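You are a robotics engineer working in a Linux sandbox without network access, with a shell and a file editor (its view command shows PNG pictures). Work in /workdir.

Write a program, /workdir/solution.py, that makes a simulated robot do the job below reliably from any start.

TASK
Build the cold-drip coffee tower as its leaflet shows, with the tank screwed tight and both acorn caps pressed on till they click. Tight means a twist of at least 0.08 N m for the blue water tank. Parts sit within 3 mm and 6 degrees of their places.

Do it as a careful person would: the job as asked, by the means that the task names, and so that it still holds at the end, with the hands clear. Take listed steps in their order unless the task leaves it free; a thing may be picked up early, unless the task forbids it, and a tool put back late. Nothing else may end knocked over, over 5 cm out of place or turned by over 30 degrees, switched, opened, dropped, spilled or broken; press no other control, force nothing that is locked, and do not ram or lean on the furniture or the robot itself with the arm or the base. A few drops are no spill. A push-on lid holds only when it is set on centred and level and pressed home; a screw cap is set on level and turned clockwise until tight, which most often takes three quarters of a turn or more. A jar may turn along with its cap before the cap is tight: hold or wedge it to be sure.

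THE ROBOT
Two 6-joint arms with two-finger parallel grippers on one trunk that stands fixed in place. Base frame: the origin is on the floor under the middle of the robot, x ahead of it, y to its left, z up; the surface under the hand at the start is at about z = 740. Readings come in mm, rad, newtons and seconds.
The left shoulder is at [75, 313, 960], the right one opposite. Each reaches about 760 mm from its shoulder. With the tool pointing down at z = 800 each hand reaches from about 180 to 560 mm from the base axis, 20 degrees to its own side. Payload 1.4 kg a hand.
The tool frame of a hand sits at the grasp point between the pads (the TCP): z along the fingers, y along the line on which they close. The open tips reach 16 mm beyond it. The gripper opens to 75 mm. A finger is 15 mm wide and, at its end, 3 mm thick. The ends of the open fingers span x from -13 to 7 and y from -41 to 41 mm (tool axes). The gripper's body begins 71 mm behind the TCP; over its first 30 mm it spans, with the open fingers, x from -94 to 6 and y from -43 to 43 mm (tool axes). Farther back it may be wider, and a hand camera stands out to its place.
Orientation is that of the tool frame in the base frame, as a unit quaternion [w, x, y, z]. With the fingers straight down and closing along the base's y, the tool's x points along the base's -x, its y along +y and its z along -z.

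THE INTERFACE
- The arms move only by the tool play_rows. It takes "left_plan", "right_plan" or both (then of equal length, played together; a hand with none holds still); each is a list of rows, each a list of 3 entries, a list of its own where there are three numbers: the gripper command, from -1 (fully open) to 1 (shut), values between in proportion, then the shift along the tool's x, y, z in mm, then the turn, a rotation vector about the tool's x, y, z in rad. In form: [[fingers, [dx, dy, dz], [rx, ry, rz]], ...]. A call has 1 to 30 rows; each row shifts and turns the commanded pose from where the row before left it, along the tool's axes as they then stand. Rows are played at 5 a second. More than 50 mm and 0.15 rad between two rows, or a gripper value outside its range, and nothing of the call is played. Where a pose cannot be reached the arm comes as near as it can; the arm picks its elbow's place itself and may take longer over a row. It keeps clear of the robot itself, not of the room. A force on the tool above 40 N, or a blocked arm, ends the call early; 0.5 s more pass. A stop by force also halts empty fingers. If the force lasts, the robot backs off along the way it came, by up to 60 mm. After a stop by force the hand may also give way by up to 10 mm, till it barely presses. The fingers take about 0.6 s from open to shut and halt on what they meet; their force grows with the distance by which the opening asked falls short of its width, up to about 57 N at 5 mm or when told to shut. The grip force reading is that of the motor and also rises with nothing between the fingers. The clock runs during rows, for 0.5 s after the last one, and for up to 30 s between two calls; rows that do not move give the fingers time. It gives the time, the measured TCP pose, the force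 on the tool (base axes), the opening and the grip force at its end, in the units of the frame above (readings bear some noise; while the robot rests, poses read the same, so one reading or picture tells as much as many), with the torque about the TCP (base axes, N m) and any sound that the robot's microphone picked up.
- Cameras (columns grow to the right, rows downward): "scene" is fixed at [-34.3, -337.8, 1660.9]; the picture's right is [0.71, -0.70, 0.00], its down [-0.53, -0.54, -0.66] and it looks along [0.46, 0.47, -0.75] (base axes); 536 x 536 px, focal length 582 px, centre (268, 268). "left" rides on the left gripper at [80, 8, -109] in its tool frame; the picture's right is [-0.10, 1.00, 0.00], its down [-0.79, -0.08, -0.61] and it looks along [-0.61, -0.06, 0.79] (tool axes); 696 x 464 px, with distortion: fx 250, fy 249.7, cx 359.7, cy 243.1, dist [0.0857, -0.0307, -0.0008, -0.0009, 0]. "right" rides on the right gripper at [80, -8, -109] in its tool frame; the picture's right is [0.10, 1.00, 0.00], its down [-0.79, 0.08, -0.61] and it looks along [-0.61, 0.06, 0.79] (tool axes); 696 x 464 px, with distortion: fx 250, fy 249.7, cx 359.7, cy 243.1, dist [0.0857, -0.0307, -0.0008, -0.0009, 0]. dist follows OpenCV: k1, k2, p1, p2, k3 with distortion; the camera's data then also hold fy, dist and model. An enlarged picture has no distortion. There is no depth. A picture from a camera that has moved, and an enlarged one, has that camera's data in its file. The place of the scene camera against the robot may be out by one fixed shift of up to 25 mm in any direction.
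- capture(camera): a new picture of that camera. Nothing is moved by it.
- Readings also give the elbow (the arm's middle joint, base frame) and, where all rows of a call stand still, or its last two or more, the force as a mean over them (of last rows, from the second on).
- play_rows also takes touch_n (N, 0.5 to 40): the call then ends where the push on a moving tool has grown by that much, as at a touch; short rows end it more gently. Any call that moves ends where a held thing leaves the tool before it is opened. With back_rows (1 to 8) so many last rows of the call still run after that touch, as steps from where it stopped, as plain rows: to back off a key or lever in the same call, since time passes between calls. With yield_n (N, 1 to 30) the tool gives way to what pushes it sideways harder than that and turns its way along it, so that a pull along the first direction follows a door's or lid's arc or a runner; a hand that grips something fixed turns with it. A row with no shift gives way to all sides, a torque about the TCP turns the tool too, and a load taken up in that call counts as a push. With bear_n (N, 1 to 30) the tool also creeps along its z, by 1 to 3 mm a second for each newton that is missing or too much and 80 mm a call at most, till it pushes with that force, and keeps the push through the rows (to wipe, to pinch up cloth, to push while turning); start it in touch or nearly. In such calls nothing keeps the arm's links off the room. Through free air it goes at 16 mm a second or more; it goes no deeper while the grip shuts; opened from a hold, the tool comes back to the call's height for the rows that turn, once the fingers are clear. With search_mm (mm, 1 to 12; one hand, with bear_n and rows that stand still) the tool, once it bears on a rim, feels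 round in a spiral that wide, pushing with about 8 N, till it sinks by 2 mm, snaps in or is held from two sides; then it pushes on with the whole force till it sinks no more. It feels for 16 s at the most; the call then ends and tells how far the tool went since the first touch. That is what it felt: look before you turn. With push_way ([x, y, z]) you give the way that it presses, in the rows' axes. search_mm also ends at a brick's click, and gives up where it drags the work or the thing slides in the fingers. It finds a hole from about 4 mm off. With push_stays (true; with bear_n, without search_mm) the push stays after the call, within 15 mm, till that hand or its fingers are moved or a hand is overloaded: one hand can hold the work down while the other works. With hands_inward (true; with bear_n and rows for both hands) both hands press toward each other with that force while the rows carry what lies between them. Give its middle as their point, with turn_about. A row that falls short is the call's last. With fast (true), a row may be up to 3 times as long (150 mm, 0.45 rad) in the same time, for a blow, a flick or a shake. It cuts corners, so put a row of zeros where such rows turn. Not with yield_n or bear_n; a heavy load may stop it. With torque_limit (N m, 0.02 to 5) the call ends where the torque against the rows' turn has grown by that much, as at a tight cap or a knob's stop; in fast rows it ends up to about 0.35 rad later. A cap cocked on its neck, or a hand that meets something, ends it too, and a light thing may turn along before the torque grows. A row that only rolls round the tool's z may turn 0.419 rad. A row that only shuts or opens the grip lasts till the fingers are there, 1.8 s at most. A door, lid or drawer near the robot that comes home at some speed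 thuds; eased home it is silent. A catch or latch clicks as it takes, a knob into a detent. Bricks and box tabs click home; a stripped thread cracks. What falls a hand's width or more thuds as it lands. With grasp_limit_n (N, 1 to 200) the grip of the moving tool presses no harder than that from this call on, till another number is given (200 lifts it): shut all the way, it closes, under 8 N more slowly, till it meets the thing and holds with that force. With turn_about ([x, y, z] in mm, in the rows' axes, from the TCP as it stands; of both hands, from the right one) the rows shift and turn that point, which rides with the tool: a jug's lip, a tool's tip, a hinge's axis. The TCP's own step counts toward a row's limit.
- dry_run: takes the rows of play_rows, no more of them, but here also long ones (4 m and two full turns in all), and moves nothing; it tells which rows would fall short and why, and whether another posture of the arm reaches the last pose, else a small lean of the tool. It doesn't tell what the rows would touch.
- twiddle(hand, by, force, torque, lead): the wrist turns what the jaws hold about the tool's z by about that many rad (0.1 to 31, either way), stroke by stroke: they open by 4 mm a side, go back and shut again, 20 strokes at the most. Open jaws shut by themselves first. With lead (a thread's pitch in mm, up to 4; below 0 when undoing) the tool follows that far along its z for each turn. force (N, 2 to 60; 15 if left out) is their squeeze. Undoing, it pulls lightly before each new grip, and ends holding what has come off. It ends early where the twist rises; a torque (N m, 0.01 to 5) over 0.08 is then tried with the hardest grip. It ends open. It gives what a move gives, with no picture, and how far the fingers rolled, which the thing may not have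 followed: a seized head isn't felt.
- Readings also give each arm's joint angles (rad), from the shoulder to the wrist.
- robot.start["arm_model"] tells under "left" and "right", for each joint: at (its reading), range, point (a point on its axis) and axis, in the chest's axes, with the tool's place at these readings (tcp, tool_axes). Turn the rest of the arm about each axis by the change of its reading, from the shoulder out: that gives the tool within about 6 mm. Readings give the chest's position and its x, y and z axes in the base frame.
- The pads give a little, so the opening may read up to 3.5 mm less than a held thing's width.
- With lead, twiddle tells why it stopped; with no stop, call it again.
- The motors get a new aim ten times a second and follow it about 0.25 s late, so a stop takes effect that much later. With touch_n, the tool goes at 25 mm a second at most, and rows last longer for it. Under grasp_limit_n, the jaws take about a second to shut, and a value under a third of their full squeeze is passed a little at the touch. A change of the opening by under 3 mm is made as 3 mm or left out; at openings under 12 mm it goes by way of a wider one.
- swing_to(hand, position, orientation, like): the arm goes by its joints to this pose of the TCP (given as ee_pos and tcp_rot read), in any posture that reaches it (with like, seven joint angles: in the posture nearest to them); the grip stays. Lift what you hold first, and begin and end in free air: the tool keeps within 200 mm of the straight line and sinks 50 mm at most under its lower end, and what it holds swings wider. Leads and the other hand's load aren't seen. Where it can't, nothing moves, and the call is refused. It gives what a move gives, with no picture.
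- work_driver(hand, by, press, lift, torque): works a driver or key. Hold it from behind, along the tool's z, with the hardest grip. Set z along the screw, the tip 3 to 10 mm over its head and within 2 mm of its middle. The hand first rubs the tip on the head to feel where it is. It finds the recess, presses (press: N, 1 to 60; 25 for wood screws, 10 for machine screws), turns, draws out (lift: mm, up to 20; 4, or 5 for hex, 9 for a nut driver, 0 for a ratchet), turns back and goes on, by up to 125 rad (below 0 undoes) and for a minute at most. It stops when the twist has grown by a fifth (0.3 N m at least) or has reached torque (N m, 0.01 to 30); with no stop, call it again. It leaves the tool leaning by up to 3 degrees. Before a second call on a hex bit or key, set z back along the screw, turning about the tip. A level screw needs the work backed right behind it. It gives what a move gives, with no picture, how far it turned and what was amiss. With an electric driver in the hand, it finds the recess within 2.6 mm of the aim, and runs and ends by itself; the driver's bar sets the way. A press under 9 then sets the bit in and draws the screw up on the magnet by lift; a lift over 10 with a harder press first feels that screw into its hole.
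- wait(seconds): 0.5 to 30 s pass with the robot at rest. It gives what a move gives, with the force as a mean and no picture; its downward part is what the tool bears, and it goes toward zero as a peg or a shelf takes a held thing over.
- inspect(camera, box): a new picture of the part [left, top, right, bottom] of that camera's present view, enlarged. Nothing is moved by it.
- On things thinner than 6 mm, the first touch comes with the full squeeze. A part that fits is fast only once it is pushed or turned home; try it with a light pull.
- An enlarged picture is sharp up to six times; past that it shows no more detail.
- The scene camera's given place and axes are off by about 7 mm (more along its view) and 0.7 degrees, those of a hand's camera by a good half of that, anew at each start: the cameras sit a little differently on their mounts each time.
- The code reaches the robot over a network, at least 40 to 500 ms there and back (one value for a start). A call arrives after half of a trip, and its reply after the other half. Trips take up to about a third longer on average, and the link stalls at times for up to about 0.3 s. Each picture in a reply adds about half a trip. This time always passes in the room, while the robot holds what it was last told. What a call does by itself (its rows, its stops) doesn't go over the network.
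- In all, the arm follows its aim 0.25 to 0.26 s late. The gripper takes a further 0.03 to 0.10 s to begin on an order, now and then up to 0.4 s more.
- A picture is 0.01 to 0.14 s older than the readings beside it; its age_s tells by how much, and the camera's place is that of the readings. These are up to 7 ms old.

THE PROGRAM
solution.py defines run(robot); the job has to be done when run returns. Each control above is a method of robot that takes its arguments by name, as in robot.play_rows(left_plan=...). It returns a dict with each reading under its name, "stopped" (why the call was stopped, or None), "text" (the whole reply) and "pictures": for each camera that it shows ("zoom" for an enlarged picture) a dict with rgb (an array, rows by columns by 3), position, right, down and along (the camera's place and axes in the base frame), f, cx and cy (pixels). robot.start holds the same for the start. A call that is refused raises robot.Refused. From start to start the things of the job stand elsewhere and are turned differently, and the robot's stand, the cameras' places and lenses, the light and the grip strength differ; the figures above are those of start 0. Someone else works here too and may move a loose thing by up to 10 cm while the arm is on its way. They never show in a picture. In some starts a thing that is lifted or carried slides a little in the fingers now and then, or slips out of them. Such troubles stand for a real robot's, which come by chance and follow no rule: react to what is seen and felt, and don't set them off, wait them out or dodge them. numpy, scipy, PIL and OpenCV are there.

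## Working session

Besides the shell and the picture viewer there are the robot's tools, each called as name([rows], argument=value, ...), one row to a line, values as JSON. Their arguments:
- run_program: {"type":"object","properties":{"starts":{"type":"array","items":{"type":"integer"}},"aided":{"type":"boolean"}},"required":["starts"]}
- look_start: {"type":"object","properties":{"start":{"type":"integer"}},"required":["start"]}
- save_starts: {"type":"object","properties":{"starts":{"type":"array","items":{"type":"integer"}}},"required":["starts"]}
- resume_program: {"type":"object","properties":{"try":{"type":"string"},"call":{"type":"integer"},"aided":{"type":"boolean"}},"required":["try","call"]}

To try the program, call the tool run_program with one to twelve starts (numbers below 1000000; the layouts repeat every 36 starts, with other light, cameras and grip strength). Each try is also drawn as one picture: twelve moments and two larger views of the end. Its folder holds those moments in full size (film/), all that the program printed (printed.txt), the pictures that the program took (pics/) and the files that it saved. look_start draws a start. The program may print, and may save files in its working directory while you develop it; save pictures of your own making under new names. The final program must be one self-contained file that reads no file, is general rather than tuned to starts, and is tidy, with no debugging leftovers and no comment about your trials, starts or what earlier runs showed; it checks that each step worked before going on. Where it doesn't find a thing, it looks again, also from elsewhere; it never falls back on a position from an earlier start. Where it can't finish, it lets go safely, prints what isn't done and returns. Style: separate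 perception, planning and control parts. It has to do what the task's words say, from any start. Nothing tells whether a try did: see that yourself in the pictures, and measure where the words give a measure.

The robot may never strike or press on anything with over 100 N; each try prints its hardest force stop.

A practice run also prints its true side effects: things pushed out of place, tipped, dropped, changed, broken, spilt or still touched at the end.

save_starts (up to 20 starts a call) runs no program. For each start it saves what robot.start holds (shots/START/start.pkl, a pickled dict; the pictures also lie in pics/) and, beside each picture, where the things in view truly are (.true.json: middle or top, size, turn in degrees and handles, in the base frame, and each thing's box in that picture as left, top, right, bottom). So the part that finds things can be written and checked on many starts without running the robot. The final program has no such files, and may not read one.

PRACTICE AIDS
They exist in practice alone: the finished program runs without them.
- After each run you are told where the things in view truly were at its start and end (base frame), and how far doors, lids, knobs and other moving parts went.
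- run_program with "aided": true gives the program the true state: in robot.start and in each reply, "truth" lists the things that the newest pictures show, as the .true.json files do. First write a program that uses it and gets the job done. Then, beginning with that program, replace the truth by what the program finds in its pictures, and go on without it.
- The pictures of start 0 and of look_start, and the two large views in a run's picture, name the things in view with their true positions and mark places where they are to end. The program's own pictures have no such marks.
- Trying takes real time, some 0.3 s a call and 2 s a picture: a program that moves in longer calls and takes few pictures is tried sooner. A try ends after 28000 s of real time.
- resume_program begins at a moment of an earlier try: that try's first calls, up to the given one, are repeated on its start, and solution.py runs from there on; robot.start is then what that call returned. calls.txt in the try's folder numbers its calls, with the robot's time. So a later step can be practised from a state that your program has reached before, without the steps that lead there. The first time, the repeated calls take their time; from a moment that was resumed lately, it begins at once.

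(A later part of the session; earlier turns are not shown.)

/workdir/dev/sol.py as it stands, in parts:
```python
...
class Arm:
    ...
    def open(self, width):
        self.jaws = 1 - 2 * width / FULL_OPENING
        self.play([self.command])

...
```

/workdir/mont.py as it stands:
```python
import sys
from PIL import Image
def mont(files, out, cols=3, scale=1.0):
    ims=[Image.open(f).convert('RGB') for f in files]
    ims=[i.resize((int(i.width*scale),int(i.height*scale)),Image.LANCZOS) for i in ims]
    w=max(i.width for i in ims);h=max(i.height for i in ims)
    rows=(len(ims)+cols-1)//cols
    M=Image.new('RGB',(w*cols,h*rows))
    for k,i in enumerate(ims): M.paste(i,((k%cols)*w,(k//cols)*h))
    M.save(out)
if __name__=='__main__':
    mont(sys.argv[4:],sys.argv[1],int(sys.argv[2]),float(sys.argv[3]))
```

```bash
cd /workdir && cat > dev/brief.py <<'E'
import sys,re
on=False
for l in open(f'/workdir/runs/{sys.argv[1]}/out.txt'):
    if l.startswith('STEP'): on=len(sys.argv)<3 or any(k in l for k in sys.argv[2:])
    if on and not l.startswith('CHECK'):
        l=re.sub(r'cpu\S+ |(?<=tower )(0 )+| rot \[.*?\]| hand moved.*| t\d+','',l);l=re.sub(r'-?0\. ',' 0 ',l);print(re.sub(r' +',' ',l).replace('[ ','[').replace(' ]',']').rstrip())
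E
python3 dev/brief.py 012_start8 shelf collar cup filter dish socket acorn | grep -v steer; python3 dev/brief.py 012_start9 shelf collar
```

```text
STEP ('round-hole shelf', 0)
 look 33 c231 round-h sup 0.85 moved [0.3 0.6 -0.2 0 0 0] hand 0.5
 shut left 57.1 tilt 14 head 79
 look 34 c239 round-h sup 0.85 moved [-0.7 0 0 -0.2 0.3 -0.2] hand 0.0
 look 35 c243 round-h sup 0.88 moved [0.1 0.4 0.4 0 0.1 -0.1] tower 65 0 66 69 83 70 off seat [-1.7 3. 44.4] tilt 0.2 hand 1.0 1.6
 look 36 c251 round-h sup 0.85 moved [0.2 0.6 -0.1 0 0 0.1] tower 76 0 71 66 86 82 off seat [0.5 1. 28.3] tilt 0.3 hand 1.3 1.9
 look 37 c260 round-h sup 0.85 moved [0.1 -0.4 0.4 0 -0.1 0] tower 82 0 81 67 83 72 off seat [-0.4 0.4 0] tilt 0.2 hand 1.5 1.9
 look 38 c265 round-h sup 0.90 moved [-0.6 0.1 0 0 0.2 -0.2] tower 83 0 77 66 79 75 off seat [-0.2 0.5 -0.1] tilt 0.2 hand 2.0 2.1
STEP ('collar', 0)
 look 39 c268 collar sup 0.93 moved [1.2 0.4 -0.2 0 0 0] hand 0.6
 shut left 55.2 tilt 10 head 9
 look 40 c274 collar sup 0.93 moved [-0.1 0.4 -0.2 0.1 0.3 0] hand 0.0
 look 41 c278 collar sup 0.81 moved [0.2 0.3 0.3 0.1 0 0] tower 60 35 70 85 76 69 89 off seat [-2.3 4.1 23.4] tilt 0.4 hand 0.7 1.3
 look 42 c282 collar sup 0.81 moved [0.1 1. 0.2 0 0.1 0.1] tower 66 40 73 74 78 72 87 off seat [-0.8 1.1 11.] tilt 0.2 hand 1.4 1.3
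 look 43 c289 collar sup 0.90 moved [0 -1.1 0.5 -0.1 -0.1 -0.2] tower 76 44 71 75 78 73 92 off seat [-0.8 0 0.3] tilt 0.3 hand 1.2 1.5
 look 44 c294 collar sup 0.93 moved [-0.6 0.3 0.1 0 0.2 0] tower 72 30 74 74 72 72 90 off seat [-0.6 0.1 0.1] tilt 0.2 hand 0.8 1.2
STEP ('cup', 0)
 look 45 c297 cup sup 0.75 moved [0.9 -0.5 0 0 0 0] hand 0.5
 shut left 51.0 tilt 15 head -12
 look 46 c304 cup sup 0.71 moved [-0.1 0.5 -0.3 0.3 0.3 0] hand 0.0
 look 47 c308 cup sup 0.64 moved [0.2 -0.4 0.2 0 -0.1 -0.1] tower 48 32 65 81 69 60 86 86 off seat [-1. 2.2 44.4] tilt 0.4 hand 1.0 1.1
 look 48 c317 cup sup 0.63 moved [-0.4 0.7 -0.3 0 0.2 0.1] tower 59 29 69 72 64 67 84 80 off seat [-1.1 1.1 28.6] tilt 0.5 hand 0.5 1.0
 look 49 c325 cup sup 0.69 moved [0.4 -0.2 0.8 -0.1 -0.1 0] tower 64 34 78 80 70 69 83 80 off seat [0.1 0.4 0] tilt 0.4 hand 0.9 1.3
 look 50 c330 cup sup 0.73 moved [-0.3 1. -0.1 0.1 0.2 0.1] tower 61 36 79 79 65 70 84 83 off seat [-0.2 0.5 0] tilt 0.2 hand 0.2 0.9
STEP ('filter', 0)
 look 51 c333 filter sup 0.80 moved [0.9 -0.8 -0.1 0 0 0] hand 0.5
 shut left 10.7 tilt 15 head -25
 look 52 c344 filter sup 0.82 moved [0.8 -0.4 -0.6 -0.1 0.3 0] hand 0.0
 look 53 c348 filter sup 0.79 moved [-0.2 0 0.6 0 -0.1 0] tower 35 20 59 60 59 54 80 78 61 off seat [-3.3 2.1 78.2] tilt 0.2 hand 0.7 1.3
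 look 54 c353 filter sup 0.80 moved [-0.2 0.2 -0.2 -0.1 0.1 0.1] tower 43 23 66 61 58 59 80 80 66 off seat [0.3 0.5 59.1] tilt 0.2 hand 0.4 1.3
 look 55 c363 filter sup 0.66 moved [-0.1 0 0.5 0 0 0] tower 64 17 75 78 67 67 85 82 69 off seat [-0.4 1.2 0] tilt 0.2 hand 0.9 1.5
 look 56 c368 filter sup 0.72 moved [-0.6 0.8 0.2 0.1 0.1 0.1] tower 44 19 71 73 66 66 85 82 71 off seat [-0.5 1. 0.1] tilt 0.2 hand 0.5 1.2
STEP ('dish', 0)
 look 57 c371 dish sup 0.80 moved [0.9 -1.3 -0.2 0 0 0] hand 0.6
 shut left 50.4 tilt 15 head -37
 look 58 c377 dish sup 0.86 moved [0.2 0 0 0 0.4 0] hand 0.0
 look 59 c381 dish sup 0.73 moved [0.3 0.2 0.4 0 -0.2 0] tower 11 55 58 74 74 67 62 off seat [-0.6 2.9 28.5] tilt 1.0 hand 0.7 1.2
 look 60 c387 dish sup 0.73 moved [0.1 0.7 -0.2 0 0 0.1] tower 6 53 59 75 79 66 66 off seat [1.3 0.4 9.1] tilt 0.8 hand 1.1 1.2
 look 61 c400 dish sup 0.76 moved [-0.3 -0.9 0.4 0 0.2 -0.1] tower 58 67 75 77 61 71 off seat [-0.4 -0.2 0.1] tilt 0.1 hand 0.9 1.2
 look 62 c405 dish sup 0.74 moved [-0.8 0.5 -0.1 0.1 0.2 0] tower 11 57 68 73 78 67 66 off seat [-0.3 0.1 0.1] tilt 0.2 hand 0.2 1.0
STEP ('socket post', 1)
 look 63 c408 socket sup 0.81 moved [0.4 -1.9 -0.3 0 0 0] hand 1.5
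 shut left 16.8 tilt 50 head -56
 look 64 c416 socket sup 0.84 moved [-1. 0.2 -0.7 0.8 0.5 -0.1] hand 0.0
 look 65 c420 socket sup 0.69 moved [0.2 -0.2 0.2 0 -1. -0.1] tower 50 0 69 76 62 60 66 off seat [-4.6 0.9 25.] tilt 0.5 hand 0.8 1.4
 look 66 c425 socket sup 0.70 moved [0.3 0.9 0.3 0 0 0.1] tower 49 0 77 83 60 68 69 off seat [1.2 1.7 19.] tilt 0.4 hand 0.8 1.4
 look 67 c433 socket sup 0.75 moved [0.1 -1. 0.2 -0.1 0 -0.1] tower 79 74 67 71 66 off seat [0.4 0.4 0] tilt 0.9 hand 1.0 1.5
 look 68 c438 socket sup 0.67 moved [-1.3 0.3 -0.6 -0.1 0.2 0.1] tower 69 76 67 68 68 off seat [0 0.3 -0.3] tilt 0.2 hand 0.8 1.4
STEP ('socket post', -1)
 look 69 c441 socket sup 0.83 moved [1.3 0.1 -0.2 0 0 0] hand 1.0
 shut left 17.0 tilt 65 head -9
 look 70 c447 socket sup 0.88 moved [-1.2 1.3 -1.2 0.1 0.5 0.1] hand 0.0
 look 71 c451 socket sup 0.73 moved [-0.3 0.1 0.2 0 -0.1 -0.1] tower 66 0 54 0 0 56 77 68 63 48 63 43 off seat [-4.8 3.6 26.1] tilt 1.0 hand 0.8 2.2
 look 72 c456 socket sup 0.73 moved [0.6 1.3 0.4 0.1 0.1 0.2] tower 77 0 56 0 0 46 79 69 62 66 64 24 off seat [0.2 1.9 18.7] tilt 0.1 hand 1.5 2.6
 look 73 c466 socket sup 0.77 moved [-0.6 -1.6 0.3 -0.2 0.1 -0.2] tower 78 0 62 60 0 59 83 74 57 59 51 45 off seat [0.6 -0.2 0] tilt 1.0 hand 1.2 2.4
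 look 74 c471 socket sup 0.84 moved [-0.5 0.3 -0.6 0.1 0.2 -0.1] tower 75 0 57 0 0 65 82 71 62 58 63 57 off seat [0.3 -0.2 -0.3] tilt 0.3 hand 0.7 2.3
STEP ('square-hole shelf', 0)
 look 75 c474 square- sup 0.93 moved [1.1 0.1 -0.1 0 0 -0.1] hand 0.6
 shut left 47.9 tilt 19 head 38
 look 76 c490 square- sup 0.78 moved [-0.7 -2.2 -0.8 -0.2 0.4 -0.4] hand 0.0
 look 77 c494 square- sup 0.88 moved [0.2 0.4 0.5 0 -0.2 0] tower 77 52 55 0 0 0 79 50 67 26 71 75 77 off seat [-1.2 2.8 41.5] tilt 0.7 hand 1.1 1.4
 look 78 c501 square- sup 0.87 moved [-0.1 0.2 -0.4 0 0.1 0.1] tower 75 0 0 0 0 0 79 62 65 58 67 79 74 off seat [-0.7 0.3 21.5] tilt 0.3 hand 0.8 1.2
 look 79 c508 square- sup 0.81 moved [-1.1 -1. 0.7 -6.6 3.3 -2.3] tower 17 0 0 0 0 0 66 75 48 25 54 18 65 off seat [3.7 -1.1 11.] tilt 7.5 hand 2.0 1.6
 look 80 c513 square- sup 0.87 moved [1.2 0.8 0 0 0.5 0.1] tower 75 0 0 0 0 0 70 59 56 58 67 79 76 off seat [5.1 0.7 22.7] tilt 0.7 hand 1.4 1.4
 look 81 c521 square- sup 0.85 moved [-0.3 -0.2 0 0 0 -0.1] tower 80 0 0 0 0 0 84 68 61 68 68 58 73 off seat [1.2 1.3 -0.2] tilt 0.8 hand 1.4 1.0
 look 82 c526 square- sup 0.92 moved [-1.4 1. -0.1 0.1 0.1 -0.1] tower 69 32 73 0 0 0 67 74 57 60 70 71 68 off seat [0.1 0.4 0] tilt 0.1 hand 1.3 1.4
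STEP ('acorn cap', 1)
 look 83 c529 acorn c sup 0.89 moved [1.1 -1.1 -0.4 0 0 0] hand 0.9
 shut left 15.8 tilt 25 head -48
 look 84 c534 acorn c sup 0.81 moved [1.1 -0.9 -1.3 1. 1. 0] hand 0.0
 look 85 c538 acorn c sup 0.80 moved [-1. -0.5 1.1 -0.4 -1.1 0.1] tower 57 0 90 off seat [-3.7 0.6 31.2] tilt 1.5 hand 1.0 1.5
 look 86 c543 acorn c sup 0.77 moved [0.4 1.1 0 -0.1 -0.8 0.2] tower 48 0 91 off seat [1. 1.5 12.3] tilt 1.0 hand 0.9 1.5
 look 87 c549 acorn c sup 0.79 moved [-0.1 -0.8 -0.5 0 0.6 -0.2] tower 35 0 87 off seat [-0.6 0.8 1.2] tilt 0.9 hand 0.9 1.4
 press 3 [-2.4 0.5 -0.8]
 press 6 [-2.9 0.6 -1.5]
 press 9 [-4.2 0.4 -2.2]
 press 12 [-3.9 0.1 -2.7]
 press 15 [-5.3 0.5 -3.3]
 TEXT 555 None ['heard: snap']
 press 18 [-5.3 0.5 -4.8]
 press 21 [-5.9 0.8 -5.5]
 press 24 [-7.5 0.8 -7.7]
 press 27 [-7.6 0.6 -11.2]
 press 30 [-7.8 0.7 -13.]
 press 33 [-8.1 0 -13.4]
 look 88 c565 acorn c sup 0.85 moved [-3.1 0.2 -0.3 0 0.3 0.6] tower 47 90 off seat [-0.4 0.3 -0.2] tilt 0.3 hand 1.4 1.4
STEP ('acorn cap', -1)
 look 89 c568 acorn c sup 0.89 moved [2. -1.4 -0.4 0 0 0] hand 1.0
 shut left 15.8 tilt 35 head -13
 look 90 c573 acorn c sup 0.86 moved [1.4 0.2 -0.8 0 1.4 0.1] hand 0.0
 look 91 c577 acorn c sup 0.78 moved [-0.7 0.8 0.5 -0.6 -0.3 0.2] tower 23 0 78 0 78 0 52 94 67 off seat [-2.7 -0.1 24.2] tilt 0.4 hand 0.6 1.5
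 look 92 c586 acorn c sup 0.85 moved [-0.1 0.2 0.2 -0.2 -0.5 0] tower 65 0 78 62 72 28 53 91 61 off seat [-0.3 0.9 11.9] tilt 0.4 hand 0.8 1.4
 look 93 c592 acorn c sup 0.79 moved [0.9 -0.3 0.4 -0.1 0.2 0.1] tower 69 37 72 34 73 40 83 89 48 off seat [0.6 0.4 1.4] tilt 1.6 hand 1.4 1.9
 press 3 [-0.1 0.6 -0.1]
 press 6 [-3.8 1.3 -1.4]
 press 9 [-4.9 1.7 -2.2]
 press 12 [-6.4 2.5 -2.6]
 press 15 [-7.3 3. -4.2]
 TEXT 598 None ['heard: snap']
 press 18 [-8.8 2.8 -5.5]
 press 21 [-9.1 3.6 -7.1]
 press 24 [-10.7 4.1 -10.8]
 press 27 [-11.3 4.3 -13.3]
 press 30 [-11.3 4.4 -13.9]
 press 33 [-11.4 4.6 -14.6]
 look 94 c608 acorn c sup 0.79 moved [-5.6 2.1 -0.3 -0.3 0.2 -0.6] tower 47 48 68 59 62 35 34 94 65 off seat [2.6 -2.6 -0.1] tilt 0.4 hand 0.6 1.8
STEP ('round-hole shelf', 0)
 look 35 c236 round-h sup 0.67 moved [6.2 -0.2 -0.1 0 0 0.2] hand 1.2
 steer 3 True [1. 0 0.5]
 shut left 57.4 tilt 0 head -33
 look 36 c242 round-h sup 0.79 moved [0.4 -0.9 -0.7 -0.3 0 -0.1] hand 0.0
 look 37 c246 round-h sup 0.83 moved [0.1 0.6 0.7 -0.3 -0.3 0.1] tower 80 38 79 74 77 73 off seat [1.1 3.1 43.1] tilt 1.2 hand 1.2 2.3
 steer 2 True [-1. 0.3 -1.6]
 look 38 c250 round-h sup 0.80 moved [0.4 -0.2 -0.1 -0.2 -0.2 -0.1] tower 86 38 82 72 61 30 off seat [-1.4 2.6 27.1] tilt 0.5 hand 1.8 2.9
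 steer 6 True [-0.4 0.2 -1.5]
 look 39 c259 round-h sup 0.78 moved [0.2 -0.2 1.1 -5.9 -0.9 -0.1] tower 85 39 33 71 22 62 off seat [3.7 2. 18.2] tilt 6.4 hand 2.9 3.3
 steer 2 True [1.1 -0.3 -0.6]
 look 40 c263 round-h sup 0.61 moved [0.2 -0.4 -1.7 0 0 0] tower 83 40 79 72 46 82 off seat [3. 0.3 26.2] tilt 0.4 hand 2.0 3.7
 steer 6 True [0.2 0 0.6]
 look 41 c272 round-h sup 0.86 moved [-0.7 0.2 1.9 3.5 0.9 -0.1] tower 84 36 81 72 44 22 off seat [2.5 5.4 17.6] tilt 5.2 hand 2.3 3.0
 steer 3 True [-1.2 0.1 0.3]
 look 42 c277 round-h sup 0.83 moved [0 -1. -1.5 -0.1 0.1 0] tower 84 37 77 57 77 87 off seat [-0.7 -2.9 26.8] tilt 0.6 hand 1.3 3.0
 steer 3 True [0.4 0.4 0.3]
 look 43 c283 round-h sup 0.81 moved [0.3 -0.1 1.4 0.1 0.1 -0.1] tower 89 39 84 67 78 75 off seat [-0.7 0.4 0.1] tilt 0.1 hand 2.4 3.1
 look 44 c288 round-h sup 0.83 moved [-0.9 -0.3 0 0 0.2 0.2] tower 86 41 83 68 71 75 off seat [-0.7 0.3 0] tilt 0.2 hand 1.7 2.9
STEP ('collar', 0)
 look 45 c291 collar sup 0.92 moved [2.5 0.4 -0.8 0 0 0] hand 1.7
 steer 4 True [0.6 0.3 -0.6]
 shut left 55.1 tilt 10 head -2
 look 46 c298 collar sup 0.89 moved [-0.1 0.3 -1. 0.1 0.4 0] hand 0.0
 look 47 c302 collar sup 0.78 moved [0.6 1.9 0.8 0.1 -0.1 0.1] tower 58 13 71 82 72 67 87 off seat [-0.2 4. 26.1] tilt 0.4 hand 2.6 2.4
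 steer 5 True [0.5 -0.1 -1.2]
 look 48 c309 collar sup 0.79 moved [0 0.1 -0.2 0 0 0] tower 55 16 67 73 77 67 84 off seat [0.3 0.2 10.6] tilt 0.3 hand 2.6 3.0
 steer 5 True [0.7 0.1 -1.3]
 look 49 c317 collar sup 0.88 moved [-0.1 0.2 1.2 0.1 1. 0.1] tower 69 29 75 70 68 67 87 off seat [-0.6 0.4 0.1] tilt 0.7 hand 3.5 3.0
 look 50 c322 collar sup 0.27 moved [0.9 -2.3 1.7 2.8 1.3 0.1] tower 74 45 70 68 62 70 90 off seat [0.4 -1.9 2.] tilt 3.1 hand 1.9 2.7
```

```bash
cd /workdir && python3 mont.py tmp/m.png 1 1 runs/012_start9/L/{038,049,050}.jpg; python3 dev/brief.py 012_start9 post | grep -v steer
```

```text
STEP ('two-pin post', 1)
 look 19 c150 two-pin sup 0.67 moved [2.4 -2.8 -0.7 0 0 0] hand 2.5
 shut left 16.7 tilt 40 head -21
 look 20 c158 two-pin sup 0.73 moved [-0.8 -0.4 -2.8 0.7 1.6 -0.2] hand 0.0
 look 21 c162 two-pin sup 0.57 moved [1.7 -0.2 1.9 -0.3 -1.3 0] tower 76 48 75 72 off seat [0.3 0.5 35.1] tilt 1.5 hand 2.5 3.6
 look 22 c166 two-pin sup 0.60 moved [0.3 0.4 -0.1 -0.1 -0.3 0.1] tower 81 50 76 71 off seat [-0.8 1. 17.6] tilt 0.2 hand 2.4 3.9
 look 23 c173 two-pin sup 0.59 moved [-5.7 1.4 1.3 0.8 4.7 0.1] tower 80 51 73 71 off seat [10.6 1.8 13.8] tilt 1.5 hand 4.1 4.4
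 look 24 c177 two-pin sup 0.58 moved [-1.9 0.3 -1.7 0.2 0.9 -0.1] tower 84 54 74 73 off seat [-2.9 -0.4 16.5] tilt 1.1 hand 2.1 4.2
 look 25 c183 two-pin sup 0.73 moved [-0.3 -0.9 1.2 -0.1 0.3 -0.1] tower 83 46 76 70 off seat [0.8 -0.2 -0.1] tilt 0.2 hand 3.4 4.3
 look 26 c188 two-pin sup 0.68 moved [-0.2 0.1 -0.5 -0.1 0.4 -0.1] tower 81 47 72 72 off seat [0.3 -0.2 0] tilt 0.4 hand 2.2 3.9
STEP ('two-pin post', -1)
 look 27 c191 two-pin sup 0.47 moved [0.9 -2.3 -0.4 0 0 0] hand 1.7
 shut left 17.1 tilt 45 head -33
 look 28 c197 two-pin sup 0.77 moved [-0.4 -1.3 -3.2 0.9 1.9 0] hand 0.0
 look 29 c201 two-pin sup 0.50 moved [0.7 0.9 1.3 -0.1 -0.7 0] tower 75 59 73 64 54 off seat [-4.2 2.6 25.1] tilt 0.8 hand 2.5 3.9
 look 30 c206 two-pin sup 0.66 moved [1. -0.7 0.9 -0.8 -1.3 0.1] tower 82 58 73 69 52 off seat [1.7 0.5 19.4] tilt 1.7 hand 3.1 4.4
 look 31 c215 two-pin sup 0.66 moved [-1.6 1.6 1.7 0.9 1.7 0.1] tower 78 45 72 66 55 off seat [13.8 -1.8 14.1] tilt 1.6 hand 5.0 4.7
 look 32 c222 two-pin sup 0.63 moved [-1.2 1.1 -2.2 0.1 0.2 0.1] tower 86 56 77 68 56 off seat [-0.4 0.5 16.2] tilt 0.3 hand 3.2 4.4
 look 33 c228 two-pin sup 0.72 moved [0.5 -0.2 1.6 0.3 0.2 -0.1] tower 88 53 77 53 56 off seat [0.2 -0.1 0.3] tilt 0.1 hand 4.2 4.8
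 look 34 c233 two-pin sup 0.76 moved [-0.4 1.1 -0.4 -0.2 0.1 0.1] tower 83 60 74 69 57 off seat [0.1 -0.1 0.3] tilt 0.2 hand 3.0 4.3
```

View /workdir/tmp/m.png

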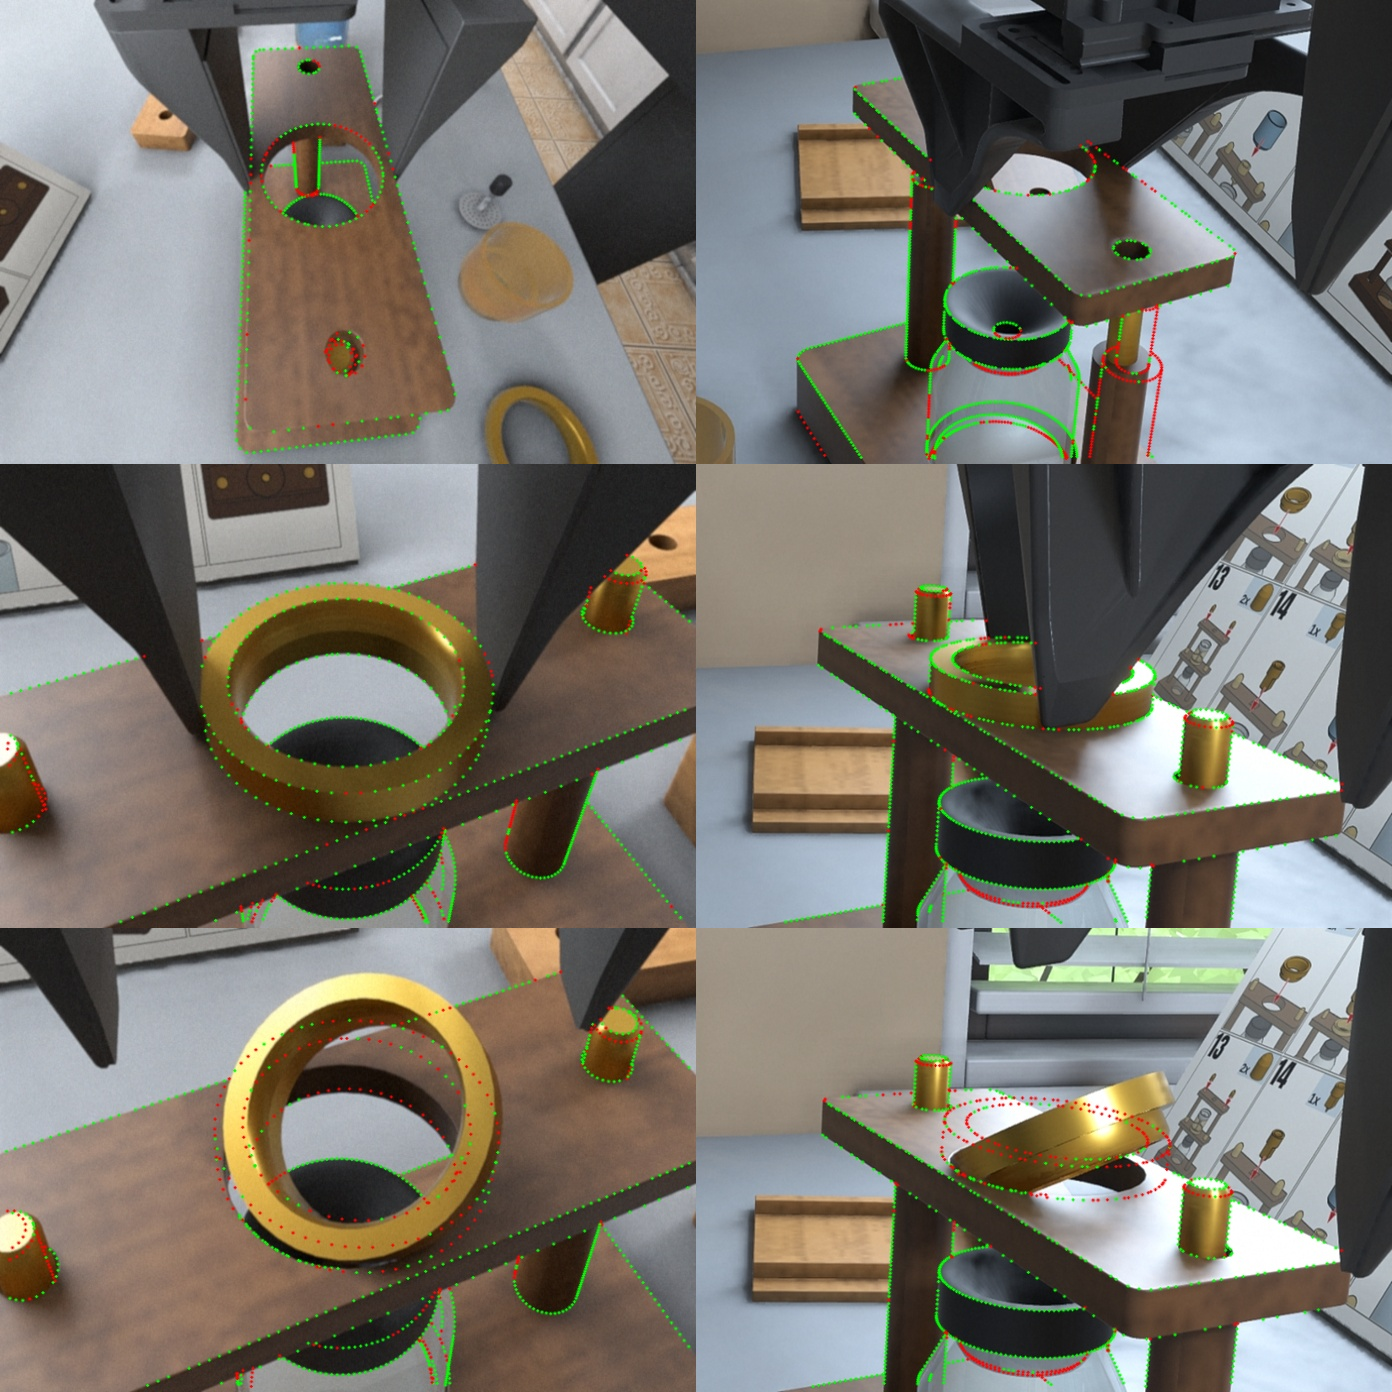

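```bash
cd /workdir && wc -l src/*.py dev/*.py
```

```text
   162 src/10_geometry.py
   194 src/20_shapes.py
    94 src/30_kit.py
   137 src/40_perception.py
   129 src/41_fit.py
   144 src/42_calibration.py
    56 src/43_finder.py
   148 src/44_scene.py
   208 src/50_planning.py
   104 src/60_control.py
   289 src/70_job.py
     6 dev/brief.py
    10 dev/cal.py
    30 dev/data.py
    80 dev/dims.py
    15 dev/ed.py
    62 dev/fitkin.py
    80 dev/harness.py
   100 dev/lib0.py
     7 dev/mkscene.py
    48 dev/mock.py
    23 dev/plantest.py
    17 dev/plot.py
    80 dev/sfm.py
  1665 dev/sol.py
     7 dev/t1.py
    26 dev/truecam.py
  3921 total
```

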